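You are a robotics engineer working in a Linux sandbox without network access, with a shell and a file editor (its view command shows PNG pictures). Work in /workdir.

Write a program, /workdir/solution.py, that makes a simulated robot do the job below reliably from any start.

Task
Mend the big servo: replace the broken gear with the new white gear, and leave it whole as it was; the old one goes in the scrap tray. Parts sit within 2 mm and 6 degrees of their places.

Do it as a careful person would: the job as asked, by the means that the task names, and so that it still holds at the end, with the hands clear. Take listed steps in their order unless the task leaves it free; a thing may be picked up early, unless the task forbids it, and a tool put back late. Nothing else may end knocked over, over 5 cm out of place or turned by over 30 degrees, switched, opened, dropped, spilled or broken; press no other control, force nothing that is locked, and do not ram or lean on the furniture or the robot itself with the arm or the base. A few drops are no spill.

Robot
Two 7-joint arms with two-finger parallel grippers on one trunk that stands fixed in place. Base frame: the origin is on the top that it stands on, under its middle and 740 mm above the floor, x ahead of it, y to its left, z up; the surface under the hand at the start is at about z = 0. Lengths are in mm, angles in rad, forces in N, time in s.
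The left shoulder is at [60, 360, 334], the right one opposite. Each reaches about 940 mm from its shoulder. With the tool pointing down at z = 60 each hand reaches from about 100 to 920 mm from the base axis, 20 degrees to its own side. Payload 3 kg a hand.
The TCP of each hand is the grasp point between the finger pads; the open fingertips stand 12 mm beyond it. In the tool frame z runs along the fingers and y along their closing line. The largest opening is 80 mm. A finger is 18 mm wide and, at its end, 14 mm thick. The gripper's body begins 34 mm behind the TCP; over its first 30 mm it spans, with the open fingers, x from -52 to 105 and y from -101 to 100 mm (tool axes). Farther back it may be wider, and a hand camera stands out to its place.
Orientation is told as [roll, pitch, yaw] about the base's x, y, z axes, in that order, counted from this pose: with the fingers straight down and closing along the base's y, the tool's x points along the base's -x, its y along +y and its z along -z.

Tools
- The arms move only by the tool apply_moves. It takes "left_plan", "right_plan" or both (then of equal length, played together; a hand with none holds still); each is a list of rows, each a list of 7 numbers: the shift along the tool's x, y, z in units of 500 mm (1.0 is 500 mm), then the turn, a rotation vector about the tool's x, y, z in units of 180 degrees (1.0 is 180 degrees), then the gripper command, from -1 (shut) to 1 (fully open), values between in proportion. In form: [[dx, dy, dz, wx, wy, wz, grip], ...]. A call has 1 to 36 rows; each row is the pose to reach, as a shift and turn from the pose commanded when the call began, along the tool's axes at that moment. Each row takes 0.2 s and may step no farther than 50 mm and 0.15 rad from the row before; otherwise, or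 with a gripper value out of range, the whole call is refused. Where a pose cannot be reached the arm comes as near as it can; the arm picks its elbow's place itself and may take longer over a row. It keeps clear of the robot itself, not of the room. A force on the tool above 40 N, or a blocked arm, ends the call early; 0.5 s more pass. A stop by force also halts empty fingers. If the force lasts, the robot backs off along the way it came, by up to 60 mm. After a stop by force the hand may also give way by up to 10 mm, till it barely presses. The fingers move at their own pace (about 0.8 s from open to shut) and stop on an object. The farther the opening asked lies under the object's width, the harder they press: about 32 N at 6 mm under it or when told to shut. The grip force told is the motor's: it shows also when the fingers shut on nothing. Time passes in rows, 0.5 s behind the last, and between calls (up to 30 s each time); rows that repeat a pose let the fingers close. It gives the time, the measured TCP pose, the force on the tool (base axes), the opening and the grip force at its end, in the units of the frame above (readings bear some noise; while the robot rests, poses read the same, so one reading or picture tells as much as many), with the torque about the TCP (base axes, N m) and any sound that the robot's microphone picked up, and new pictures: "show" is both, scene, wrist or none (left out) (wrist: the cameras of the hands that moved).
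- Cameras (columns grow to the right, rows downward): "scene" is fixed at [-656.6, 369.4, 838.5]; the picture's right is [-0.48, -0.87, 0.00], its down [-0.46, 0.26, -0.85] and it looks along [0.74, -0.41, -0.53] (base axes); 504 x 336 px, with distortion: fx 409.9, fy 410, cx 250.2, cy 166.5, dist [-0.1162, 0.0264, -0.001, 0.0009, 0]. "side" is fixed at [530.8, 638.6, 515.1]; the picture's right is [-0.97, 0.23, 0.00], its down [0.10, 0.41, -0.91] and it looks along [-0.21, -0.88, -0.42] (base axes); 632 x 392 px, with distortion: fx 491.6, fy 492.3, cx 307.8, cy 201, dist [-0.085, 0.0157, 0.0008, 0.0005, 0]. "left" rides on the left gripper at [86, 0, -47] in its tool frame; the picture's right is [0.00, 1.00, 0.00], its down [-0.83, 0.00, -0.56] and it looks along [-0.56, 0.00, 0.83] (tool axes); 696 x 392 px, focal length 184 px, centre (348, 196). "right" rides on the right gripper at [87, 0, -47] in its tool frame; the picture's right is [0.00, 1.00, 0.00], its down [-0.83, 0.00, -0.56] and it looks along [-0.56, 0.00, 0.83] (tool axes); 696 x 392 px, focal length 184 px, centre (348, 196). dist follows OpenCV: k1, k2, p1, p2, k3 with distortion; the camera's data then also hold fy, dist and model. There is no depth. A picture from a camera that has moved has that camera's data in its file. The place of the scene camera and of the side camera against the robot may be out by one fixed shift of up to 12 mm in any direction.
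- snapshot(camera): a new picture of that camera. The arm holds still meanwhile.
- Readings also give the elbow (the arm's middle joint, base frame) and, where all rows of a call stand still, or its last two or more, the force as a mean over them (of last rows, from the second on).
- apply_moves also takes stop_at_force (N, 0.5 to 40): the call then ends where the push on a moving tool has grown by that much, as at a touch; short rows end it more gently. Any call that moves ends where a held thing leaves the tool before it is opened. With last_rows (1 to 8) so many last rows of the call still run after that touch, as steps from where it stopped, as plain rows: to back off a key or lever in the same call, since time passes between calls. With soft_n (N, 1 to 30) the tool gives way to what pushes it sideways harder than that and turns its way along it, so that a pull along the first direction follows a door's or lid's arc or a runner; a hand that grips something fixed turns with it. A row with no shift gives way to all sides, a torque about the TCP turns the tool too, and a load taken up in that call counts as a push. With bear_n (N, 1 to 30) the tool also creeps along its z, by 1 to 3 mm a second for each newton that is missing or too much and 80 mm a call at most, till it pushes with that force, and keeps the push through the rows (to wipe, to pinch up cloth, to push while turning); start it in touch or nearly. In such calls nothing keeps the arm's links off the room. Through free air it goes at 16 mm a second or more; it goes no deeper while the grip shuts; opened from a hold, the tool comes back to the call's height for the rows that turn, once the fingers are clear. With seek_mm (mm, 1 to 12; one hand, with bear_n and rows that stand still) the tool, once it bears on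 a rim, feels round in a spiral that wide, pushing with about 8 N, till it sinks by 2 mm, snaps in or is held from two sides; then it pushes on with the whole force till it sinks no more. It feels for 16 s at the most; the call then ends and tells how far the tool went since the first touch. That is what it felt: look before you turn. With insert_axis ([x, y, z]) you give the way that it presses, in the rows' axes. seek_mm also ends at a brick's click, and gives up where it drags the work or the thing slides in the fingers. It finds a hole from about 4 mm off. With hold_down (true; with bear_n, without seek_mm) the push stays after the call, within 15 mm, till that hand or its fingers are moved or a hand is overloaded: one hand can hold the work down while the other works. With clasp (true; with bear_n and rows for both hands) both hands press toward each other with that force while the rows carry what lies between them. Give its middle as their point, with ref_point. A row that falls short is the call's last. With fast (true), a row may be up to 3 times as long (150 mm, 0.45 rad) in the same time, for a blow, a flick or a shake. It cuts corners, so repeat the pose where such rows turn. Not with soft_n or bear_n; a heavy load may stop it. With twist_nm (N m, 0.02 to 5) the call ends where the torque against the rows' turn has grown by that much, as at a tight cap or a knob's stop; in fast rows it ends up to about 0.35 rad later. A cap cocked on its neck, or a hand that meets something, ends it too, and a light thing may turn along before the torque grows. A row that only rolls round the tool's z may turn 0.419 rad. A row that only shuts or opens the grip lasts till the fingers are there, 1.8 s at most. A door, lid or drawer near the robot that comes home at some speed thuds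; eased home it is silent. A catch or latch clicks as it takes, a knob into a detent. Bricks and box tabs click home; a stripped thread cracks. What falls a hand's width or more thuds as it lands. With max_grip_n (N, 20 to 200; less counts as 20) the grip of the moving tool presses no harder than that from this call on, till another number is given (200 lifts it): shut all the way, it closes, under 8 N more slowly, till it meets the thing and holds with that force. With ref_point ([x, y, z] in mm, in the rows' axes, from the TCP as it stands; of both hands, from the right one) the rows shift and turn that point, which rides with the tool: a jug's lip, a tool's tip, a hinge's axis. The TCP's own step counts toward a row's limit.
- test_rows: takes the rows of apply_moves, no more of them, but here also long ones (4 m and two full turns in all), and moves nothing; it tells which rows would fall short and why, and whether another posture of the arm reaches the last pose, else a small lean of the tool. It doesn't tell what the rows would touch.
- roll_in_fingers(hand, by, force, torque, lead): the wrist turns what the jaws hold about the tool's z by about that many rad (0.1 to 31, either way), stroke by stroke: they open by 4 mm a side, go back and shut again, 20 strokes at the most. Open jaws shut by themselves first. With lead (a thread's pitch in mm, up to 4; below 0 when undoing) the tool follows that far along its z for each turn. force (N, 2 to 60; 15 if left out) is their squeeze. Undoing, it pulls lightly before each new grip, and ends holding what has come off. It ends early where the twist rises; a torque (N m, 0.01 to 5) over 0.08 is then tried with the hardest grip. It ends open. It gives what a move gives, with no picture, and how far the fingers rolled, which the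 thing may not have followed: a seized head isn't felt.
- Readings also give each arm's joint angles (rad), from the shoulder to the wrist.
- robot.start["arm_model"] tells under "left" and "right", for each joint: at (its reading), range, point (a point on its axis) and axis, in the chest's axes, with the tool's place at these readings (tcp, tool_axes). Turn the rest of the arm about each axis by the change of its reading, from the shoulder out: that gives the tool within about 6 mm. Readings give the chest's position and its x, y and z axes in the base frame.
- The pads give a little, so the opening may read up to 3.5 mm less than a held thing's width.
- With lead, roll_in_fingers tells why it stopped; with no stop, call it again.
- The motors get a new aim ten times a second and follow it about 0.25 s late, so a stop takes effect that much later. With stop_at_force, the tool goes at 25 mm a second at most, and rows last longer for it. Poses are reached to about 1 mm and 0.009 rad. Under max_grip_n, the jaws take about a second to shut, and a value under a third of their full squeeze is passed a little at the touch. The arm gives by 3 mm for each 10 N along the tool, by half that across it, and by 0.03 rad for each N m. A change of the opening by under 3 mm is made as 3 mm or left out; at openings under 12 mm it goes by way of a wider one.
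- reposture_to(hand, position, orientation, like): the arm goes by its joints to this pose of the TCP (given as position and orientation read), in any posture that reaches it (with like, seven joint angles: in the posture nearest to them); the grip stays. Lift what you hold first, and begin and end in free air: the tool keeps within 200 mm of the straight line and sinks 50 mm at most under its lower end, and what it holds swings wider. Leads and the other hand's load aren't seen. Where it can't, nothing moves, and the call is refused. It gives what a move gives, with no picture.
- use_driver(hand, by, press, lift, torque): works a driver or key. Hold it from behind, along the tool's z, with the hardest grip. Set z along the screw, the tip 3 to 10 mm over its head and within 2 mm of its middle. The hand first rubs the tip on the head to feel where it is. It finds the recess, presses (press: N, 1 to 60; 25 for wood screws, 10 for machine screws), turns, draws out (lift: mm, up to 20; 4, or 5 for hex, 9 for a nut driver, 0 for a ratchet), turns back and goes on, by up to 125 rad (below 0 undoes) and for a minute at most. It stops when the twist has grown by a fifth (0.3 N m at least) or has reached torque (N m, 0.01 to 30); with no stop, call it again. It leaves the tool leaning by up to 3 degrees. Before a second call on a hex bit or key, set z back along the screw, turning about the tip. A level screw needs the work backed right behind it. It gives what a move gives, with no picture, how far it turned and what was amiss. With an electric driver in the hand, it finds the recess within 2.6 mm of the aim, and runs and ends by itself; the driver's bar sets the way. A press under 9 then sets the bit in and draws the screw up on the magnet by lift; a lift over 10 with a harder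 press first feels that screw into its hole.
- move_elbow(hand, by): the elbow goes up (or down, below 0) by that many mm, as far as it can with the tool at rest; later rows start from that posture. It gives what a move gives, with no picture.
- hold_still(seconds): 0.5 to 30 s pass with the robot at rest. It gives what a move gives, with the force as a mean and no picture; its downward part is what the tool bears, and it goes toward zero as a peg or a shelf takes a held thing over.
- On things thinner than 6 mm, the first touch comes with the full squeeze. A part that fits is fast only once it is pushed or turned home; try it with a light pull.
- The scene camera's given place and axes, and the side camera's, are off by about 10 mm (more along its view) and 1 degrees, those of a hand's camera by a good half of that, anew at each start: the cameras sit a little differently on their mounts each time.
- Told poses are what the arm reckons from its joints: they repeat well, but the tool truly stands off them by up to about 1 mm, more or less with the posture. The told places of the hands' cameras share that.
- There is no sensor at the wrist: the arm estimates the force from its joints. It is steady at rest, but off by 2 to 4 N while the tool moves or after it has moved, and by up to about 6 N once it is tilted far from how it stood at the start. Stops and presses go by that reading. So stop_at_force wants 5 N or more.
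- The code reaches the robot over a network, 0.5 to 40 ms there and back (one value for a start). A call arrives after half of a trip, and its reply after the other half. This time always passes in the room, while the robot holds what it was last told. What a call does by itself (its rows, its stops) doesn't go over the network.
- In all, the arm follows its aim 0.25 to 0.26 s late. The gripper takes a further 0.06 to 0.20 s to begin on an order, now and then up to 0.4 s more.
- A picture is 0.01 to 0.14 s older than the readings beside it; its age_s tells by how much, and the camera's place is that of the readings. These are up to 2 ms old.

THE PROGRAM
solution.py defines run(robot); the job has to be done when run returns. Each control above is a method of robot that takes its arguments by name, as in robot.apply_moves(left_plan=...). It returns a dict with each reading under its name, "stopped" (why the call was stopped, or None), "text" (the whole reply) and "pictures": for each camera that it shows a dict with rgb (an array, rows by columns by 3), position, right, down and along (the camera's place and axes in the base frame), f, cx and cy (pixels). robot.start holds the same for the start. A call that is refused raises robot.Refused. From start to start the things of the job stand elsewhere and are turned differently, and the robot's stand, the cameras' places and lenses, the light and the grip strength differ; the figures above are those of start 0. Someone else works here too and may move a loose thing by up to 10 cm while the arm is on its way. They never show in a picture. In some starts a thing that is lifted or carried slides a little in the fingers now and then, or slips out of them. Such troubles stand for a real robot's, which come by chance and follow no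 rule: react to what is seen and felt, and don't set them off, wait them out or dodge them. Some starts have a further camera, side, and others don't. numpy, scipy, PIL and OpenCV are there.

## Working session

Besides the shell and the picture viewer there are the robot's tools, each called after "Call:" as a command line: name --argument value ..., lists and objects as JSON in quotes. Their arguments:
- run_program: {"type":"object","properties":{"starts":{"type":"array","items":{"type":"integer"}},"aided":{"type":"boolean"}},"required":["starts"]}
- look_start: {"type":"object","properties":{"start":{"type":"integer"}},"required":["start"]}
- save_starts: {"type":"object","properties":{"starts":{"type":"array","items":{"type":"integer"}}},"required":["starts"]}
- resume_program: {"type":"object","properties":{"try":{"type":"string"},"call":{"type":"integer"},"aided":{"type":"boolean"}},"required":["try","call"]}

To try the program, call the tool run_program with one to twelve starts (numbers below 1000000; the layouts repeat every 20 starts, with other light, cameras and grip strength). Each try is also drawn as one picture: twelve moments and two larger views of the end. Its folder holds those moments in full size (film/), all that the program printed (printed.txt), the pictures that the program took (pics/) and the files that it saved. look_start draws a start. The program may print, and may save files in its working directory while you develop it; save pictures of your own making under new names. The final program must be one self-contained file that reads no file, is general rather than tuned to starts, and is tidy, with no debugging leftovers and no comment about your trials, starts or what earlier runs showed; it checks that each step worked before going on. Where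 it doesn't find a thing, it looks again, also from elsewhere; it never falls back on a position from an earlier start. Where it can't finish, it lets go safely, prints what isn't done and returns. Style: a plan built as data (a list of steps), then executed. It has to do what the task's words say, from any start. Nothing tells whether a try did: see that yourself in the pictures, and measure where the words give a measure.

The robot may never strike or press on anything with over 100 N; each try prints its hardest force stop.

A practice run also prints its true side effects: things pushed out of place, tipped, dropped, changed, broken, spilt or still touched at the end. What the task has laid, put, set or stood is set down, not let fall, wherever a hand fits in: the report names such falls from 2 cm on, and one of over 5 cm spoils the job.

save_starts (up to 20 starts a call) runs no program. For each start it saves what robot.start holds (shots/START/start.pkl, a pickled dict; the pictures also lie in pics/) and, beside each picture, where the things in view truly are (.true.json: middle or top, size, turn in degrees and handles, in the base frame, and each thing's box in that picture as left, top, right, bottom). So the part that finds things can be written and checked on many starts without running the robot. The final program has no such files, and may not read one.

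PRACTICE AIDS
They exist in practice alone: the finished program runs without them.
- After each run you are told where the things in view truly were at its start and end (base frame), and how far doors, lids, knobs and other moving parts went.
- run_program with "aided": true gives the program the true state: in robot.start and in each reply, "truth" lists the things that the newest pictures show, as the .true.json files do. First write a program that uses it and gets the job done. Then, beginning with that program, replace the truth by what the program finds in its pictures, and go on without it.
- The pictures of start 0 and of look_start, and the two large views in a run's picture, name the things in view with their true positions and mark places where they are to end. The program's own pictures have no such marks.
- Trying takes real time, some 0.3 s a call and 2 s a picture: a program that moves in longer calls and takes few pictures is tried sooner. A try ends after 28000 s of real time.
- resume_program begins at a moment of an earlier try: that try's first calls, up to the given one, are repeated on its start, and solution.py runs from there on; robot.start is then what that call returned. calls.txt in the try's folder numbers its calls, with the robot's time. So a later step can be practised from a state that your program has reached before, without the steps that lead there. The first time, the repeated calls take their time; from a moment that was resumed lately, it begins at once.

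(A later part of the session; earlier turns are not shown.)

```bash
cd /workdir; cat src/d_things.py
```

```text
# ---------------------------------------------------------------- the things

PIN_TOP, SHAFT_TOP, MIDDLE_PIN = 70.5, 86.0, 19.0
LEAFLET_WIDTH, LEAFLET_HEIGHT = 420.0, 265.0
MAT_SIZE, MAT_TOP = (160.0, 150.0), 6.0
TRAY_FLOOR_SIZE, TRAY_FLOOR = (88.0, 68.0), 4.0

# Shapes, as points. The servo and its parts are reckoned from their pin holes, x toward the servo's far end.
TO_MIDDLE = np.array([17.0, 0.0, 0.0])
DISC = rings(17, 4, 10)
GEAR = np.vstack([rings(12.8, 0, 4, count=24), rings(6, 10, count=12)])
OUTPUT_GEAR = np.vstack([rings(12.8, 0, 5, count=24), rings(9, 11, count=12), rings(4, 24, count=8)])
COVER = np.vstack([slab(64, 32, 29), slab(84, 28, 3)]) + TO_MIDDLE
CASE = np.vstack([np.vstack([slab(110, 56, 5), slab(84, 36, 25), slab(64, 32, 48)]) + TO_MIDDLE,
                  GEAR + [MIDDLE_PIN, 0, 48], lattice((0, MIDDLE_PIN), 0, PIN_TOP)])
TRAY = np.vstack([rounded(100, 80, 8, 20), rounded(92, 72, 6, 0)])
TRAY_WALL = np.vstack([frame(100, 80, 20), frame(90, 70, 12)])
MAT = np.vstack([frame(*MAT_SIZE, MAT_TOP)] + [np.vstack([rings(7, 14, count=16), 19 * UP]) + post
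                                               for post in lattice((-56.5, 0, 56.5), (-50, 0, 50), 0)])
LEAFLET = np.array([[x, y, np.interp(x, (0, 130, 150, 205), (0, LEAFLET_HEIGHT + 3, LEAFLET_HEIGHT + 3, 0))]
                    for x in np.arange(0, 206, 5) for y in np.linspace(-0.52, 0.52, 32) * LEAFLET_WIDTH])
ROBOT = np.vstack([rings(70, 50, count=24)] + [rings(95, 50, count=24) + [45, y, 0] for y in (-360, 360)])

# Weights of red, green and blue that make a part stand out.
GREYNESS, WHITENESS, COOLNESS, WARMTH, REDNESS, BLUENESS = np.array(
    [[0.33, 0.34, 0.33], [0, 0.3, 0.7], [-0.5, 0.5, 1], [1, 0.3, -0.6], [1, -1.6, 0.6], [-1.5, 0, 1.5]])
RIM, SMEARED_RIM, PIN_HOLE = Mark(3, (12.8,), 0.9), Mark(3, (13,), 0.6), Mark(10, (-1.9,), 0.5)

# Light and dark points that tell how a part is turned.
DISC_HOLES = np.vstack([rings(radius, 10, count=8) for radius in (10.5, 14)])
DISC_PATTERN = DISC_HOLES @ turn(z=math.pi / 8), DISC_HOLES
COVER_PATTERN = tuple(lattice(np.arange(10, 46, 1.5), np.outer((-1, 1), ys), 29) for ys in ((14, 15.3), (16.7, 18)))


@dataclass(frozen=True)
class Grip:
    width: float        # between the jaws
    height: float       # of the tool's point over the underside
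    along: float = 0.0


PINION, WHEEL, UPTURNED_WHEEL = Grip(10.5, 17.1), Grip(24.5, 10.0), Grip(24.5, 14.0)


@dataclass(eq=False)
class Part:
    name: str
    shape: np.ndarray
    weights: np.ndarray
    marks: tuple            # the wide one first, the exact one last
    grip: Grip
    seat: float             # height of its underside on the servo
    entry: float = PIN_TOP  # height of its underside at which it meets its pin or shaft
    pin: float = 0.0        # along the servo
    snaps: bool = False
    boxy: bool = False      # can only be held across its width
    pattern: tuple = None
    seated: bool = True
    upturned: bool = False
    home: np.ndarray = None
    pose: np.ndarray = None

    @property
    def tilted(self):
        return self.pose[[TILT_X, TILT_Y]].any()


def make_parts():
    return {part.name: part for part in (
        Part("disc", DISC, REDNESS, (Mark(7, (17,), 0.9), Mark(10, (-1.2,), 0.5)), Grip(33, 14), 79, SHAFT_TOP,
             snaps=True, pattern=DISC_PATTERN),
        Part("cover", COVER, BLUENESS, (Mark(29, (-5.4,), 0.7),), Grip(31.4, 24, TO_MIDDLE[X]), 48, SHAFT_TOP,
             snaps=True, boxy=True, pattern=COVER_PATTERN),
        Part("output gear", OUTPUT_GEAR, GREYNESS, (Mark(11, (6.6, -7.8, 9), 0.4, 0.6),), Grip(8.3, 25), 62),
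        Part("brass gear", GEAR, WARMTH, (RIM, PIN_HOLE), PINION, 57.5, pin=MIDDLE_PIN),
        Part("broken gear", GEAR, COOLNESS, (SMEARED_RIM, PIN_HOLE), PINION, 53),
        Part("white gear", GEAR, WHITENESS, (RIM, PIN_HOLE), PINION, 53, seated=False))}


def heading(views, part, pose):
    """The yaw at which a part's pattern shows best; of those that look alike, the one nearest to the pose's."""
    span = 180 if part.boxy else 22.5
    yaws = pose[YAW] + np.radians(np.arange(-span, span, 0.5))
    light, dark = (np.array([points @ turn(z=yaw).T for yaw in yaws]) + pose[:3] for points in part.pattern)
    contrast = sum((view.lightness(light, part.weights) - view.lightness(dark, part.weights)).mean(1) for view in views)
    return peak(contrast[:, None], yaws[:, None, None])[0][0]


def likeliest(view, part, middle, reach, ruled_out):
    """The level pose round a point, and at its height, that looks most like a part, and its score."""
    grid = grid_round(middle, reach, 0.6)
    scores = [view.mark_scores(grid + mark.height * UP, mark, part.weights) for mark in part.marks]
    scores = np.mean(scores[:1] + [cv2.dilate(score, np.ones((11, 11))) for score in scores[1:]], 0)
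    top = part.marks[-1].height
    for point in ruled_out:
        scores[np.linalg.norm(grid + top * UP - view.in_line(point, middle[Z] + top), axis=-1) < 8] = 0
    point, score = peak(scores, grid)
    return score, level_pose(*point, yaw=part.pose[YAW])


def measure(views, part, guess):
    """The pose of a part from close views and whether it lies upside down, or None if it is not near the guess."""
    near, reach, middles = [guess[:3] + part.marks[0].height * UP] * len(views), 10.0, []
    for mark in part.marks:
        found = [view.find_mark(mark, part.weights, view.in_line(point, guess[Z] + mark.height), reach)
                 for view, point in zip(views, near)]
        near, reach = [point for point, _ in found], 4.5
        middle, miss = crossing(views, near)
        if min(score for _, score in found) < 0.55 or miss > 1.5:
            return None
        middles.append(middle)
    pose, upturned = level_pose(0, 0, yaw=guess[YAW]), False
    if part.grip is PINION:
        x, y, z = (middles[1] - middles[0]) / (PIN_HOLE.height - RIM.height)
        upturned = z < 0.5
        if math.hypot(x, y) > 0.17 and not upturned:
            pose[[TILT_X, TILT_Y]] = -y, x
    pose[:3] = middles[-1] - axes_of(pose)[:, 2] * part.marks[-1].height
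    if part.pattern:
        pose[YAW] = heading(views, part, pose)
    return pose, upturned


def clearance(points, aim, opening, hold=None):
    """The least distance between some points and the hand, with what it holds and all that lies behind it."""
    jaw = opening / 2
    blocks = [(-9, 9, jaw, jaw + 14, FINGERTIP), (-12, 12, jaw, jaw + 28, -8),
              (-52, 52, -101, 101, -34), (0, 105, -35, 35, -34)]
    if hold is not None:
        blocks.append(hold.block)
    x, y, z = ((points - aim[0]) @ aim[1]).T
    y = np.abs(y)
    least = 1000.0
    for back, front, inner, outer, end in blocks:
        gaps = np.array([np.maximum(back - x, x - front), np.maximum(inner - y, y - outer), z - end])
        least = np.min(np.linalg.norm(gaps.clip(min=0), axis=0) + gaps.max(0).clip(max=0), initial=least)
    return least


class Hold:
    """How a part sits between the jaws; a tilted one comes level when it is set down."""

    def __init__(self, part, grip, hand):
        self.part, self.grip = part, grip
        self.lean, self.height = math.asin(hand.aim[1][Z, X]), hand.position[Z] - part.pose[Z]
        self.makeshift = part.tilted or part.upturned or abs(self.lean) > 0.1    # good only for moving the part
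        yaw = part.pose[YAW] - yaw_of(hand.axes)
        self.axes = pointing(0, self.lean).T @ turn(z=round(yaw / math.pi) * math.pi if part.boxy else yaw)
        self.offset = (part.pose[:3] - hand.position) @ hand.axes * [1, 0, 1]
        x, y, z = np.abs(part.shape @ self.axes.T + self.offset).max(0)
        self.block = -x, x, -y, y, self.offset[Z] + (6 if self.makeshift else 0)

    def aim_for(self, pose):
        axes = axes_of(pose) @ self.axes.T
        return pose[:3] - axes @ self.offset, axes

    def pose_at(self, aim):
        x, y, _ = aim[1] @ self.axes[:, 0]
        return level_pose(*aim[0] + aim[1] @ self.offset, yaw=math.atan2(y, x))
```

```bash
cd /workdir; cat src/e_job.py
```

```text
# ---------------------------------------------------------------- the job

OVERVIEW_HEIGHT = LEAFLET_HEIGHT + FINGERTIP + 15
OVERVIEWS = [(400, -130, math.pi / 2), (300, -30, 0.0), (250, 90, 0.0), (290, 200, math.pi / 2)]    # x, y, yaw
MEETING = np.array([300.0, 0.0, 215.0])     # where one hand passes a part to the other
OTHER = {"left": "right", "right": "left"}
LOW_CARRY = 135.0                       # a height of the tool that lifts any part over the servo

# Looks at the disc that fix the camera's mount: turn of the wrist, and where the disc lies in the tool's axes.
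MOUNT_LOOKS = [(0, (65, 0, 80)), (0, (45, 45, 35)), (1.0, (70, -30, 45)), (1.0, (0, 0, 28)), (0, (0, 0, 28)),
               (0, (45, -45, 35)), (-1.2, (0, 0, 28)), (-1.2, (70, 30, 45)), (0, (87, 0, 45))]
SWINGS = (0, 0.5, -0.5, 1.0, -1.0, 1.6, -1.6, 2.1, -2.1, 2.6, -2.6, math.pi)
FEELS = ((0, 0), (0.9, 0), (-0.9, 0), (0, 0.9), (0, -0.9), (1.9, 0), (-1.9, 0))    # round a pin, along and across
LEANS = (0, 0.45, -0.25)
LOOKS = ((0, 0.2), (0.45, 0.1), (0.45, -0.3), (0, 0.6))     # lean of the tool, slant of the line of sight


class Job:
    def __init__(self, robot):
        self.hands = {side: Hand(robot, side) for side in ("right", "left")}
        self.hand = self.hands["right"]
        self.parts = make_parts()
        self.fixed = {"robot": ROBOT}
        self.servo = self.tray = self.mat = self.leaflet = self.bare = None
        self.hold = None

    # -------- getting about

    def obstacles(self, but=None):
        held = self.hold.part if self.hold else None
        return np.vstack([*self.fixed.values(), *(placed(part.shape, part.pose) for part in self.parts.values()
                                                  if part.pose is not None and part not in (but, held))])

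    def room(self, points, aim):
        return clearance(points, aim, self.hand.opening, self.hold)

    def route(self, *stops):
        """Aims from the hand by way of some stops to the last one, no higher than they have to be to clear things."""
        hand, points = self.hand, self.obstacles()
        start, goal = hand.aim, stops[-1]
        lowest = min(start[0][Z], goal[0][Z])
        stops = [(np.r_[position[:2], lowest], axes) for position, axes in (start, *stops)]
        aims = stops[:1] + [aim for leg in itertools.pairwise(stops) for aim in hand.path(*leg, 25.0)]
        needs = np.array([next((lift for lift in range(0, 300, 8) if self.room(points, raised(aim, lift)) > ROOM), 300)
                          for aim in aims], float)
        needs = np.maximum(needs, np.maximum(np.r_[needs[1:], 0], np.r_[0, needs[:-1]]))
        needs[[0, -1]] = np.maximum(needs[[0, -1]], [start[0][Z] - lowest, goal[0][Z] - lowest])
        index = np.arange(len(aims))
        aims = [raised(aim, (needs - 25 * np.abs(index - i)).max()) for i, aim in enumerate(aims)]
        return hand.path(start, aims[0], 25.0) + aims[1:] + hand.path(aims[-1], goal, 25.0)

    def routes(self, goal):
        """The direct route, after one nearer the shoulder if that keeps a load lower; then one that turns the hand
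        over the servo, where it has room."""
        direct = self.route(goal)
        if self.hold and top_of(direct) > LOW_CARRY:
            nearer = self.route(*(self.hand.drawn_in(direct[len(direct) * i // 10]) for i in (3, 7)), goal)
            if top_of(nearer) < top_of(direct) - 20:
                yield nearer
        yield direct
        if self.servo is not None:
            yield self.route(*((self.servo[:3] + [30, 30, 0], aim[1]) for aim in (self.hand.aim, goal)), goal)

    def way(self, *goals):
        """A route that the arm can follow to the first goal and on through the others, or None."""
        hand = self.hand
        if not all(hand.comfortable(goal) for goal in goals):
            return None
        onward = [aim for leg in itertools.pairwise(goals) for aim in hand.path(*leg, 25.0)]
        leaflet = self.fixed.get("leaflet", ())
        return next((aims for aims in self.routes(goals[0]) if hand.reaches(aims + onward, leaflet)), None)

    def go(self, goal):
        arrived = self.hand.travel(self.way(goal) or self.route(goal))
        self.check_hold()
        if not arrived:
            raise Setback(f"the {self.hand.side} hand was stopped on its way")

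    def use(self, side):
        if self.hand.side != side:
            self.rest()
            self.hand = self.hands[side]

    def rest(self):
        self.go(self.hand.resting)

    def working_yaw(self):
        """The yaw at which the hand closes across the servo with its wrist most at ease."""
        return min(self.servo[YAW] + np.array([0, math.pi]),
                   key=lambda yaw: abs(self.hand.polar(self.servo[:3], pointing(yaw))[3]))

    def natural_yaw(self, part):
        """The yaw at which to take a part, so that it goes back on turned as it was."""
        return self.working_yaw() + part.pose[YAW] - part.home[YAW]

    # -------- learning the bench

    def survey(self):
        for hand in self.hands.values():
            hand.rise(max(0, OVERVIEW_HEIGHT - hand.aim[0][Z]))
        self.hand = self.hands["left"]
        self.use("right")
        views = []
        for x, y, yaw in OVERVIEWS:
            self.go((np.array([x, y, OVERVIEW_HEIGHT]), pointing(yaw)))
            views.append(self.hand.look())
        self.find_servo(views)
        self.learn_mount(views)
        self.mat, self.bare = find_mat(views), bare_reach(views)
        if self.mat is None or not self.find_tray(views):
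            raise Setback("the mat or the tray is not in sight")
        self.fixed["mat"] = placed(MAT, self.mat)

    def in_the_open(self, points, shadow=0.0):
        """Which points of the table are not behind the leaflet, nor in a shadow that widens behind it."""
        x, y, _ = np.moveaxis((points - self.leaflet[:3]) @ axes_of(self.leaflet), -1, 0)
        return (x < -4) | (np.abs(y) > LEAFLET_WIDTH / 2 + shadow * x)

    def place_leaflet(self, views):
        self.leaflet = find_leaflet(views)
        if self.leaflet is None:
            raise Setback("the leaflet is not in sight")
        self.fixed["leaflet"] = placed(LEAFLET, self.leaflet)

    def tinted(self, view, tint, least, most):
        return patches((tint.strength(view.sample(TABLE)) > 0) & self.in_the_open(TABLE, 1.2), least, most)[:1]

    def find_servo(self, views):
        disc = self.parts["disc"]
        self.place_leaflet(views)
        spots = [view.in_line(patch.mean(0), disc.seat + 8) for view in views
                 for patch in self.tinted(view, RED, 900, 3500)]
        if len(spots) < 2:
            raise Setback("the servo is not in sight")
        guess = level_pose(*np.median(spots, 0)[:2], disc.seat)
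        self.place_servo(views, fit_mount(self.hand, sightings(views, DISC, guess, RED, 25), DISC, guess)[0])
        self.place_leaflet(views)

    def place_servo(self, views, disc_pose):
        disc, cover = self.parts["disc"], self.parts["cover"]
        x, y = disc_pose[:2]
        self.servo = level_pose(x, y, yaw=heading(views, cover, level_pose(x, y, cover.seat)))
        self.fixed["servo"] = placed(CASE, self.servo)
        for part in self.parts.values():
            part.home = level_pose(*placed(np.array([part.pin, 0, part.seat]), self.servo), self.servo[YAW])
            if part is disc:
                part.home[YAW] = heading(views, disc, part.home)
            if part.seated:
                part.pose = part.home

    def learn_mount(self, overviews):
        hand, pose = self.hand, self.parts["disc"].pose
        seen, views, misfit = sightings(overviews, DISC, pose, RED, 25), [], math.inf
        for swing, offset in MOUNT_LOOKS:
            axes = pointing(self.working_yaw() + swing)
            goal = pose[:3] + 10 * UP - axes @ offset, axes
            if self.room(self.obstacles(), goal) > ROOM and self.way(goal):
                self.go(goal)
                views.append(hand.look())
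                seen += sightings(views[-1:], DISC, pose, RED, 35)
                pose, misfit = fit_mount(hand, seen, DISC, pose)
        if len(views) < 3 or len(seen) < 5 or misfit > 1:
            raise Setback("the camera does not get a clear sight of the disc")
        self.place_servo(views, pose)

    def find_tray(self, views):
        found = [patch for view in views for patch in self.tinted(view, ORANGE, 4000, 16000)]
        guess = box_round(max(found, key=len)) if found else None
        seen = sightings(views, TRAY, guess, ORANGE, 15) if found else []
        if seen:
            self.tray = min((fit_pose(seen, TRAY, guess + level_pose(0, 0, yaw=yaw), (X, Y, YAW))
                             for yaw in (0, math.pi / 2)), key=lambda fit: fit[1])[0]
            self.fixed["tray"] = placed(TRAY_WALL, self.tray)
        return bool(seen)

    def find_new(self, name):
        part = self.parts[name]
        part.pose = level_pose(*self.mat[:2], MAT_TOP, part.home[YAW])
        self.locate(part, expected=False)

    # -------- finding parts

    def look_down(self, point, yaw, heights, shifts=(0,)):
        """Views from over a point, shifted sideways; none if the hand cannot get there."""
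        points = np.vstack([self.obstacles(), ROBOT + 300 * UP])
        for (lean, slant), height, swing in itertools.product(LOOKS, heights, SWINGS):
            axes = pointing(yaw + swing, lean)
            camera = point + turn(z=yaw + swing) @ [-slant * height, 0, height]
            goals = [(camera + axes @ ([0, shift * height, 0] - CAMERA), axes) for shift in shifts]
            if all(self.room(points, goal) > ROOM for goal in goals) and self.way(*goals):
                views = []
                for goal in goals:
                    self.go(goal)
                    views.append(self.hand.look())
                return views
        return []

    def inspect(self, part, guess):
        """Look closely where a part may lie. True if it is there; its pose is then known."""
        for _ in range(2):
            yaw = self.working_yaw() + guess[YAW] - part.home[YAW]
            views = self.look_down(guess[:3] + part.marks[-1].height * UP, yaw, (95, 120, 150), (-0.22, 0.22))
            found = views and measure(views, part, guess)
            if not found:
                return False
            part.pose, part.upturned = found
            if np.linalg.norm(part.pose[:3] - guess[:3]) < 7:
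                break
            guess = part.pose
        return True

    def sits(self, part):
        """Whether a part shows on its pin, turned as it was."""
        mark = part.marks[0]
        middle = part.home[:3] + mark.height * UP
        views = self.look_down(middle, self.working_yaw(), (95, 120, 150))
        if not views or (part.pattern and abs(wrap(heading(views, part, part.home) - part.home[YAW])) > 0.08):
            return False
        point, score = views[0].find_mark(mark, part.weights, middle, 6)
        return score > 0.4 and np.linalg.norm(point - middle) < 2

    def locate(self, part, expected=True):
        """Find a loose part: back on its pin, where it was last, then further and further round that place."""
        self.use("right")
        self.hand.set_jaws(80)
        if np.linalg.norm(part.pose[:2] - part.home[:2]) < 40 and self.sits(part):
            part.pose, part.seated = part.home, True
            return
        if expected and self.inspect(part, part.pose):
            return
        last = part.pose[:3] * [1, 1, 0]
        ruled_out = [other.pose[:3] + other.marks[-1].height * UP for other in self.parts.values()
                     if other is not part and other.pose is not None]
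        places = grid_round(last, 800, 100).reshape(-1, 3)
        places = places[self.in_the_open(places) & (places > TABLE[0, 0] - 1).all(1) & (places < TABLE[-1, -1] + 1).all(1)]
        for place in sorted(places, key=lambda place: np.linalg.norm(place - last)):
            for view in self.look_down(place, self.working_yaw(), (150, 180, 210)):
                areas = [(place + z * UP, 160) for z in (0, MAT_TOP + 2)]
                if np.linalg.norm(place[:2] - self.servo[:2]) < 130:
                    areas += [(self.servo[:3] + z * UP, 75) for z in range(24, 90, 8)]
                score, guess = max((likeliest(view, part, *area, ruled_out) for area in areas), key=lambda fit: fit[0])
                scrapped = part.name == "white gear" and within(guess[:3], self.tray, TRAY_FLOOR_SIZE)
                if score > 0.65 and self.in_the_open(guess[:3]) and not scrapped:
                    if self.inspect(part, guess):
                        return
                    ruled_out.append(guess[:3] + part.marks[-1].height * UP)
        raise Trouble(f"the {part.name} is nowhere to be seen")

    # -------- holding

    def check_hold(self):
        if self.hold and abs(self.hand.width - self.hold.grip.width) > 2.5:
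            part, under = self.hold.part, self.hold.pose_at(self.hand.aim)
            part.pose, self.hold = level_pose(*under[:2], yaw=under[YAW]), None
            raise Setback(f"the {part.name} slipped from the fingers")

    def choose_grip(self, part):
        """The grip, aim and opening that leave the hand most room round a part; None if it cannot get at it."""
        grip = part.grip if part.grip is not PINION else \
            WHEEL if part.tilted else UPTURNED_WHEEL if part.upturned else PINION
        tip = placed(np.array([grip.along, 0, 0]), part.pose) + (grip.height - FINGERTIP) * UP
        if part.seated:
            return grip, (tip + FINGERTIP * UP, pointing(self.working_yaw())), grip.width + 12
        if part.tilted:
            tip += 2 * axes_of(part.pose)[:, 2] * [1, 1, 0]
            best = math.atan2(part.pose[TILT_Y], part.pose[TILT_X]) + math.pi / 2
            turns = [(best + half + skew, 0, 3 * abs(skew)) for half in (0, math.pi) for skew in np.arange(-2, 3) / 4]
        else:
            turns = [(self.natural_yaw(part) + skew, lean, 0.5 * abs(skew) + 30 * abs(lean)) for lean in LEANS
                     for skew in np.radians(np.arange(-180, 180, 180 if part.boxy else 15 if lean else 7.5))]
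        points = self.obstacles(but=part)
        points = points[(np.linalg.norm(points[:, :2] - tip[:2], axis=1) < 300) & (points[:, Z] > tip[Z] - 0.5)]
        options = []
        for yaw, lean, cost in turns:
            axes = pointing(yaw, lean)
            aim = tip + 2.5 * abs(lean) * UP - axes @ [-15 * lean, 0, FINGERTIP], axes
            room, gap = max((min(clearance(points, aim, grip.width + 2 * gap), gap), gap) for gap in (6, 4))
            options.append((cost - room, room, aim, grip.width + 2 * gap))
        for _, room, aim, opening in sorted(options, key=lambda option: option[0]):
            if room > 0 and self.way(raised(aim, 35), aim):
                return grip, aim, opening
        return None

    def take(self, part, grip, aim, opening):
        """Close on a part and lift it clear."""
        hand = self.hand
        self.go(raised(aim, 35))
        hand.set_jaws(opening)
        if not (hand.move(raised(aim, 14), 5.0, stop_at_force=10) and hand.settle(raised(aim, 12))
                and hand.lower(aim[0][Z]) < 2):
            raise Setback(f"the fingers do not get round the {part.name}")
        hand.set_jaws(0)
        if abs(hand.width - grip.width) > 2.5:
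            raise Setback(f"the fingers missed the {part.name}")
        self.hold = Hold(part, grip, hand)
        lift, part.seated = part.entry + 10 - part.seat if part.seated else 25, False
        hand.rise(4, step=1.5) and hand.rise(lift - 4, step=6)
        self.check_hold()

    def turn_over(self):
        """Pass the held part to the other hand, which takes it from the far side and so the right way up."""
        giver, taker, hold = self.hand, self.hands[OTHER[self.hand.side]], self.hold
        self.go((MEETING, giver.facing))
        goal = giver.position + giver.axes @ [hold.offset[X], 0, FINGERTIP + 1], taker.facing
        taker.set_jaws(hold.grip.width + 20)
        if taker.travel(taker.path(taker.aim, backed(goal, 60), 25.0)) and taker.move(goal, 5.0, stop_at_force=10):
            taker.set_jaws(0)
        hold.part.upturned = abs(taker.width - hold.grip.width) > 2.5
        keeper, leaver = (giver, taker) if hold.part.upturned else (taker, giver)
        leaver.set_jaws(hold.grip.width + 20)
        leaver.move(backed(leaver.aim, 60), 10.0)
        leaver.travel(leaver.path(leaver.aim, leaver.resting, 25.0))
        self.hand = keeper
        self.go((MEETING, pointing(keeper.polar(*keeper.aim)[1])))

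    def fetch(self, part, side="right"):
        """End with a part upright in the given hand; the other hand brings it within reach if need be."""
        for _ in range(4):
            if not part.seated:
                self.locate(part)
            for helper in (side, OTHER[side]):
                self.use(helper)
                choice = self.choose_grip(part)
                if choice:
                    break
            else:
                raise Setback(f"no hand gets at the {part.name}")
            self.take(part, *choice)
            if helper == side and not self.hold.makeshift:
                return
            self.shun(part.pose)
            if part.upturned and abs(self.hold.lean) < 0.1:
                self.turn_over()
            self.set_down(self.free_spot({self.hands[side], self.hands["right"]}))
        raise Setback(f"the {part.name} does not come to lie level within reach")

    def let_go(self, pose):
        part, width = self.hold.part, self.hold.grip.width
        part.pose, self.hold = pose, None
        self.hand.set_jaws(width + 9)
        self.hand.rise(35)

    def free_spot(self, hands=()):
        """An aim that puts the held part on the bare table, well within reach and with room round it."""
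        hand, hold, hands = self.hand, self.hold, {self.hand, *hands}
        points = np.vstack([self.obstacles(), *(placed(part.shape, part.home) for part in self.parts.values())])
        tall = points[points[:, Z] > 40]
        size = max(hold.block[:4])
        spots = TABLE[::10, ::10][self.bare[::10, ::10] > size + 20]
        options = []
        for spot in spots[self.in_the_open(spots, 1.2) & ~within(spots, self.mat, MAT_SIZE)]:
            apart, from_tall = (np.linalg.norm(near[:, :2] - spot[:2], axis=1).min() - size for near in (points, tall))
            leeway = min(each.leeway(spot) for each in hands)
            from_left_arm = np.linalg.norm(spot[:2] - self.hands["left"].shoulder)
            ease = min(80, from_tall - 30, leeway - 35, spot[X] - 100, from_left_arm - 190)
            cost = 0.07 * np.linalg.norm(spot[:2] - hand.position[:2]) - ease - min(apart, 45)
            for swing in SWINGS[:7] if apart > 25 and from_tall > 30 and leeway > 20 else ():
                aim = spot + max(hold.height, FINGERTIP + 0.7) * UP, pointing(self.working_yaw() + swing, hold.lean)
                options.append((cost + 8 * abs(swing), aim))
        for _, aim in sorted(options, key=lambda option: option[0]):
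            if clearance(tall, aim, 80) > ROOM and self.way(raised(aim, 25), aim):
                return aim
        raise Trouble(f"there is no free spot for the {hold.part.name}")

    def shun(self, pose):
        """Set nothing down near this place any more."""
        self.bare[np.linalg.norm(TABLE[..., :2] - pose[:2], axis=-1) < 50] = 0

    def set_down(self, aim):
        hand = self.hand
        self.go(raised(aim, 25))
        hand.move(raised(aim, 9), 5.0, stop_at_force=10)
        self.check_hold()
        left = hand.position[Z] - aim[0][Z]
        if left < 12:
            left = hand.lower(aim[0][Z])
        self.check_hold()
        pose = self.hold.pose_at((hand.position, hand.axes))
        if left > 6:
            self.shun(pose)
            raise Setback(f"something is in the way of the {self.hold.part.name}")
        self.let_go(pose)

    def recover(self):
        """After a setback: get the fingers clear, and empty."""
        hand = self.hand
        if self.hold is None:
            hand.set_jaws(max(hand.opening, min(hand.width + 14, 80)))
        hand.rise(40, step=8)
        self.check_hold()
        if self.hold:
            self.set_down(self.free_spot({self.hands["right"]}))

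    def unload(self):
        """Where no free spot was found: let what is held down on whatever lies under it."""
        if self.hold:
            self.hand.lower(self.hold.height)
            self.let_go(self.hold.pose_at(self.hand.aim))

    # -------- the steps

    def take_off(self, name):
        self.fetch(self.parts[name])
        self.set_down(self.free_spot())

    def tray_aims(self, part, hand):
        """The aims at which a hand puts a part in the tray, those with most room first."""
        points = self.obstacles(but=part)
        aims = [(point, pointing(self.tray[YAW] + yaw)) for yaw in np.radians(np.arange(0, 360, 15))
                for point in placed(lattice((0, -12, 12), (0, -8, 8), TRAY_FLOOR + part.grip.height), self.tray)]
        rooms = [(clearance(points, aim, part.grip.width + 9), aim) for aim in aims
                 if hand.comfortable(aim) and hand.leeway(aim[0]) > 25]
        return [aim for room, aim in sorted(rooms, key=lambda option: -option[0]) if room > 5]

    def in_tray(self, part):
        """Look where the tray stands, and whether a part lies in it."""
        self.use("right")
        self.hand.set_jaws(80)
        self.find_tray(self.look_down(self.tray[:3], self.working_yaw(), (170, 200), (-0.15, 0.15)))
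        if part.seated:
            return False
        self.locate(part)
        return within(part.pose[:3], self.tray, TRAY_FLOOR_SIZE)

    def scrap(self, name):
        part = self.parts[name]
        if self.in_tray(part):
            return
        self.fetch(part, "right" if self.tray_aims(part, self.hand) else "left")
        aim = next((aim for aim in self.tray_aims(part, self.hand) if self.way(raised(aim, 25), aim)), None)
        if aim is None:
            raise Setback("the hand does not reach into the tray")
        self.set_down(aim)
        if not self.in_tray(part):
            raise Setback(f"the {name} is not in the tray")

    def put_on(self, name):
        part, hand = self.parts[name], self.hands["right"]
        self.fetch(part)
        aim = self.hold.aim_for(part.home)
        if part.pattern is None or not self.way(raised(aim, 30), aim):
            yaw = self.working_yaw()
            if part.boxy:
                raise Trouble(f"the hand cannot turn the {name} the right way round")
            aim = part.home[:3] - pointing(yaw) @ self.hold.offset, pointing(yaw)
        over = raised(aim, part.entry - part.seat + 5)
        self.go(raised(over, 10))
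        self.feel_on(part, aim, over)
        hand.relax()
        self.check_hold()
        self.let_go(part.home)
        hand.set_jaws(80)
        part.seated = self.sits(part)
        if not part.seated:
            raise Setback(f"the {name} does not sit in its place")

    def feel_on(self, part, aim, over):
        """Lower the held part on its pin, a little to one side or the other where it catches."""
        hand, stops = self.hand, []
        hand.heard = ""
        for along, across in FEELS:
            hand.settle((over[0] + axes_of(self.servo) @ [along, across, 0], over[1]))
            self.check_hold()
            left = hand.lower(aim[0][Z] + (1.5 if part.snaps else 0.3))
            # A part that has slid in the fingers comes home early, but at the same height each time.
            slid = left < min(6.5, part.entry - part.seat - 3) and any(abs(left - stop) < 0.6 for stop in stops)
            if (left < 3.5 or slid) and (not part.snaps or self.press_home()):
                return
            stops.append(left)
            hand.rise(over[0][Z] - hand.position[Z], step=5)
            self.check_hold()
        raise Setback(f"the {part.name} does not go on its pin")

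    def press_home(self):
        hand = self.hand
        for _ in range(12):
            if "snap" in hand.heard or hand.force[Z] > 32 or not hand.rise(-1.2, step=0.6):
                break
        return "snap" in hand.heard


PLAN = [
    ("survey the bench", Job.survey),
    ("find the white gear", Job.find_new, "white gear"),
    ("take the disc off", Job.take_off, "disc"),
    ("take the cover off", Job.take_off, "cover"),
    ("take the output gear off", Job.take_off, "output gear"),
    ("take the brass gear off", Job.take_off, "brass gear"),
    ("put the broken gear in the tray", Job.scrap, "broken gear"),
    ("put the white gear on", Job.put_on, "white gear"),
    ("put the brass gear back", Job.put_on, "brass gear"),
    ("put the output gear back", Job.put_on, "output gear"),
    ("put the cover back", Job.put_on, "cover"),
    ("put the disc back", Job.put_on, "disc"),
    ("see that the broken gear is still in the tray", Job.scrap, "broken gear"),
    ("clear the hands", Job.rest),
]
TRIES = 6


def insist(job, step, arguments):
    """Do a step, and again after each setback."""
    for attempt in range(TRIES):
        try:
            if attempt:
                job.recover()
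            return step(job, *arguments)
        except Setback as setback:
            print("setback:", setback)
    raise Trouble("too many setbacks")


def run(robot):
    job = Job(robot)
    for index, (title, step, *arguments) in enumerate(PLAN):
        try:
            insist(job, step, arguments)
        except (Trouble, robot.Refused) as trouble:
            print(f"Stopped: {trouble}. Not done:", "; ".join(title for title, *_ in PLAN[index:]))
            for last_step in (job.recover, job.unload, job.rest):
                with contextlib.suppress(Trouble, robot.Refused):
                    last_step()
            return
    print("The servo is mended.")
```

```bash
cd /workdir; cat dev/hooks.py; cat dev/flip.py; cat dev/drops.py
```

```text
# ======== practice hooks ========
import pickle, sys, time, traceback, builtins
NAMES = {'disc': 'servo disc', 'cover': 'gear cover'}
LOG = []
STD = ('time:', 'left_', 'right_', 'chest', 'head pan', 'left joints allow', 'right joints allow', 'stops so far', 'hardest press')
OUT = []; KEY = []
def print(*a):
    OUT.append(f'[{len(LOG)}] ' + ' '.join(str(x) for x in a))
def key(*a):
    print(*a); KEY.append(OUT[-1])
class Rec:
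    def __init__(s, robot):
        s._r = robot; s.start = robot.start; s.Refused = robot.Refused; s.truth = {}; s.job = None; s.note(robot.start); s.rel = None; s.seen = {}; s.lastheld = {}
    def note(s, r):
        for t in r.get('truth') or []:
            if 'centre' in t: s.truth[t['name']] = t
    def __getattr__(s, name):
        def call(**kw):
            r = getattr(s._r, name)(**kw)
            if name == 'test_rows':
                if 'every row' not in r['text']: print('      test', len(list(kw.values())[0]), r['text'][r['text'].find('(row'):].split(';')[0])
                return r
            old = dict(s.truth); s.note(r); j = s.job; r0 = r
            side = kw.get('hand') or kw.get('camera') or ('left' if 'left_plan' in kw else 'right'); hand = j.hands[side]
            if name == 'snapshot': r = {**hand.reply, 'stopped': None, **r}
            e = {k: v for k, v in r.items() if k not in ('pictures', 'text')}
            f = sys._getframe(1); st = []
            while f and f.f_code.co_name != 'insist':
                if f.f_code.co_name[0] != '<': st.append(f.f_code.co_name)
                f = f.f_back
            load = j.hold.part.name if j.hold else None
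            e.update(call=name, stack=st[::-1], load=load, side=side, mount=hand.mount.copy(), aim=hand.aim,
                     poses={k: None if p.pose is None else p.pose.copy() for k, p in j.parts.items()},
                     homes={k: p.home for k, p in j.parts.items()}, hold=j.hold and (j.hold.offset, j.hold.axes))
            e['pictures'] = {k: {**p, 'rgb': cv2.imencode('.png', p['rgb'])[1]} for k, p in (r.get('pictures') or {}).items()}
            LOG.append(e)
            for l in r['text'].split('\n'):
                if l and not l.startswith(STD) and name not in ('snapshot', 'move_elbow') and not l.startswith('stopped in'): print('   >>', l[:150])
            if name == 'reposture_to': print('   elbow', r[side + '_elbow'], 'off', (np.array(r[side + '_joint angles']) - kw['like']).round(2), (np.array(r[side + '_position']) - kw['position']).round(1), 'dt %.1f' % (r['time'] - LOG[-2]['time']), 'dev %.1f' % max(np.linalg.norm(hand.arm.skeleton(hand.joints + t * (np.array(r[side + '_joint angles']) - hand.joints))[2][0] - kw['position']) for t in (.3, .5, .7)))
            if r.get('stopped'): print('   STOP', r['stopped'].split(';')[0][-70:], r[side + '_position'], '/'.join(st[::-1]))
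            held = NAMES.get(load, load)
            now = {t['name'] for t in r.get('truth') or []}
            for k, t in s.truth.items():
                if k in old and k != held and s.seen.get(k, 0) > s.lastheld.get(k, -1) and not (k == 'ball bearing' and held == 'output gear'):
                    d = np.array(t['centre']) - old[k]['centre']
                    if np.abs(d).max() > 2 or abs(t['tilt'] - old[k]['tilt']) > 3: print('   MOVED', k, old[k]['centre'], '->', t['centre'], 'tilt', t['tilt'], 'tcp', r[side + '_position'], '/'.join(st[::-1]))
            for k in now: s.seen[k] = len(LOG)
            if held: s.lastheld[held] = len(LOG)
            if held == 'output gear': s.lastheld['ball bearing'] = len(LOG)
            if held in now:
                R = Rotation.from_euler('xyz', r[side + '_orientation']).as_matrix() @ TOOL_DOWN
                rel = np.r_[(np.array(s.truth[held]['centre']) - r[side + '_position']) @ R, s.truth[held]['tilt'] / 3]
                if s.rel is None: s.rel = rel
                if np.abs(rel - s.rel).max() > 1.6:
                    print('   SLID', held, s.rel.round(1), '->', rel.round(1), 'tilt', s.truth[held]['tilt'], 'tcp', r[side + '_position'], 'w', r[side + '_gripper_width'], '/'.join(st[::-1])); s.rel = rel
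            elif held is None: s.rel = None
            return r0
        return call
_run, _init = run, Job.__init__
def init(self, robot):
    robot.job = self; self.rec = robot; _init(self, robot)
Job.__init__ = init
def fmt(p): return None if p is None else '(%.1f %.1f %.1f | %.0f %.0f %.1f)' % (*p[:3], *np.degrees(p[3:]))
def wrapm(owner, name, after):
    f = getattr(owner, name) if owner else globals()[name]
    def g(*a, **k):
        r = f(*a, **k); after(r, *a); return r
    g.__code__ = g.__code__.replace(co_name='<w>')
    if owner: setattr(owner, name, g)
    else: globals()[name] = g
def tr(job, part):
    t = job.rec.truth.get(NAMES.get(part.name, part.name))
    if not t: return ''
    c = np.array(t['centre'][:2]) + (17 * np.array([math.cos(math.radians(t['yaw'])), math.sin(math.radians(t['yaw']))]) if part.boxy else 0)
    return 'true (%.0f %.0f %.0f | %d %.0f)' % (*c, t['foot_top_z'][0], t['tilt'], t['yaw'])
wrapm(Job, 'inspect', lambda r, j, p, g: print('  inspect', p.name, r, fmt(p.pose) if r else 'guess ' + fmt(g), tr(j, p)))
wrapm(Job, 'learn_mount', lambda r, j, v: print('  mount', j.hand.mount.round(3), fmt(j.servo), fmt(j.parts['disc'].home)))
wrapm(Job, 'take', lambda r, j, p, *a: print('  took', p.name, j.hand.side, 'w', j.hand.width, j.hold.offset.round(1)))
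wrapm(Job, 'let_go', lambda r, j, p: print('  let go', fmt(p)))
wrapm(Job, 'find_tray', lambda r, j, v: print('  tray', r, len(v), fmt(j.tray)))
wrapm(Job, 'sits', lambda r, j, p: print('  sits', p.name, r, tr(j, p)))
wrapm(Hand, 'lower', lambda r, h, z: r and print('  lower left %.1f' % r, h.position, h.force))
wrapm(View, 'find_mark', lambda r, v, m, w, n, reach: reach == 6 and print('  mark', (r[0] - n).round(1), round(r[1], 2)))
_insist = insist
def insist(job, step, arguments):
    print(step.__name__, *arguments); return _insist(job, step, arguments)
def run(robot):
    rec = Rec(robot); t0 = time.process_time()
    try: _run(rec)
    except Exception: print(traceback.format_exc()[-900:])
    pickle.dump(LOG, open('log.pkl', 'wb'))
    open('out.txt', 'w').write('\n'.join(OUT) + '\n')
    builtins.print('calls', len(LOG), 'cpu %.0f' % (time.process_time() - t0), 'setbacks', sum('setback:' in l for l in OUT), '|', OUT[-1][-300:])

# ======== practice: turn parts over on purpose ========
def spoil(job, name):
    part = job.parts[name]; job.locate(part); part.upturned = True
    job.take(part, *job.choose_grip(part)); job.turn_over(); key('turned', name, part.upturned, job.hand.side, job.hand.width)
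    job.set_down(job.free_spot({job.hands['right']})); job.use('right'); job.hand.set_jaws(80)
    key('seen', name, job.inspect(part, part.pose), part.upturned)
PLAN[2:] = [("w", spoil, "white gear"), ("w", Job.take_off, "white gear"), PLAN[2], ("d", spoil, "disc")]

# ======== practice: let parts fall at random moments ========
import random
_play = Hand.play
RND = []
def play(self, aims, **limits):
    job = self.robot.job
    if not RND: RND.append(random.Random(int(self.robot.start['pictures']['right']['rgb'].sum())))
    if job.hold and self is job.hand and len(aims) > 3:
        for k in range(len(aims)):
            if RND[0].random() < DROP_P:
                name = NAMES.get(job.hold.part.name, job.hold.part.name)
                if k: _play(self, aims[:k])
                self.opening = job.hold.grip.width + 7; at = self.position
                _play(self, (aims[k:k + 2] + [aims[-1]])[:2]); self.opening = 0
                _play(self, [self.aim] * 3)
                key('   DROP', name, at, '/'.join(LOG[-1]['stack'][:3]))
                return False
    return _play(self, aims, **limits)
Hand.play = play
DROP_P = 1 / 90
```

View /workdir/start0/pics/000_side.png

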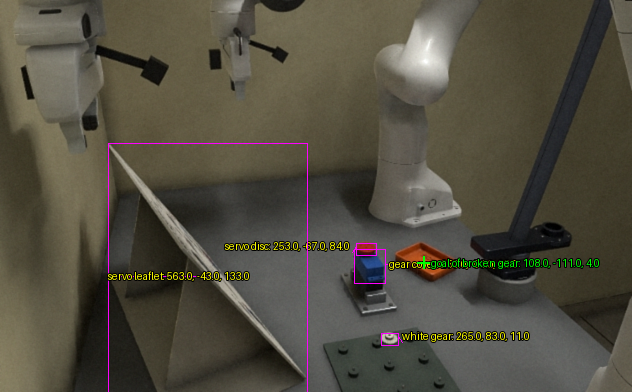

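```bash
cd /workdir; cat dev/q15.py; echo ----; cat dev/q14.py | head -60; cp -r src old/src_ctx5
```

```text
exec(open('dev/lg.py').read())
import dataclasses
P=make_parts(); p0=P['brass gear']; S=[];I=[]
for d in sorted(glob.glob('runs/02[567]_start*')):
  last=None
  for v in pics(d[5:]):
    po=v.e['poses']; t=v.truth.get('brass gear')
    if 'sits' in v.stack and po['output gear'][2]<40 and po['white gear'][2]>40: S.append((v,po['brass gear'][2]>40))
    if 'inspect' in v.stack and t and t['foot_top_z'][0]<10 and np.linalg.norm(po['brass gear'][:2]-t['centre'][:2])<4 and np.linalg.norm(v.camera()[0][:2]-t['centre'][:2])<45:
        if last and v.i-last.i<=3: I.append((last,v))
        last=v
print(len(S),len(I))
for w in ([1,.3,-.3],[1,.3,-.6],[1,.3,-.9],[1,.3,-1.2]):
    p=dataclasses.replace(p0,weights=np.array(w))
    r=np.array([(on,)+(lambda pt,s:(s,np.linalg.norm(pt-mid)))(*v.find_mark(RIM,p.weights,mid,6)) for v,on in S for mid in [v.e['homes']['brass gear'][:3]+3*UP]])
    on=r[:,0]>0; m=[measure(V,p,V[0].e['poses']['brass gear']) for V in I]
    e=np.array([a[:3]-V[0].e['poses']['brass gear'][:3] for a,V in zip(m,I) if a is not None])
    sc=np.array([[v.find_mark(k,p.weights,v.e['poses']['brass gear'][:3]+k.height*UP,4)[1] for k in p.marks] for V in I for v in V])
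    print(w,'on min %.2f off %.1f | absent max %.2f'%(r[on,1].min(),r[on,2].max(),r[~on,1].max()),'| inspect',len(e),e.std(0).round(2),sc.min(0).round(2),'tilted',sum(a[3:5].any() for a in m if a is not None))
----
exec(open('dev/lg.py').read())
P=make_parts(); order=['white gear','brass gear','output gear','cover','disc']; R={}
for d in sorted(glob.glob('runs/02[567]_start*'))[::2]:
  for v in pics(d[5:]):
    if 'sits' not in v.stack: continue
    cur=[n for n in order if v.e['poses'][n] is not None and v.e['poses'][n][2]>40][-1]; i=order.index(cur)
    for n in order[i:i+2]:
        p=P[n]; m=p.marks[0]; mid=v.e['homes'][n][:3]+m.height*UP
        pt,s=v.find_mark(m,p.weights,mid,6); R.setdefault((n,n==cur),[]).append((s,np.linalg.norm(pt-mid)))
for k,r in R.items(): print(k,' '.join('%.2f/%.1f'%x for x in sorted(r)))
```

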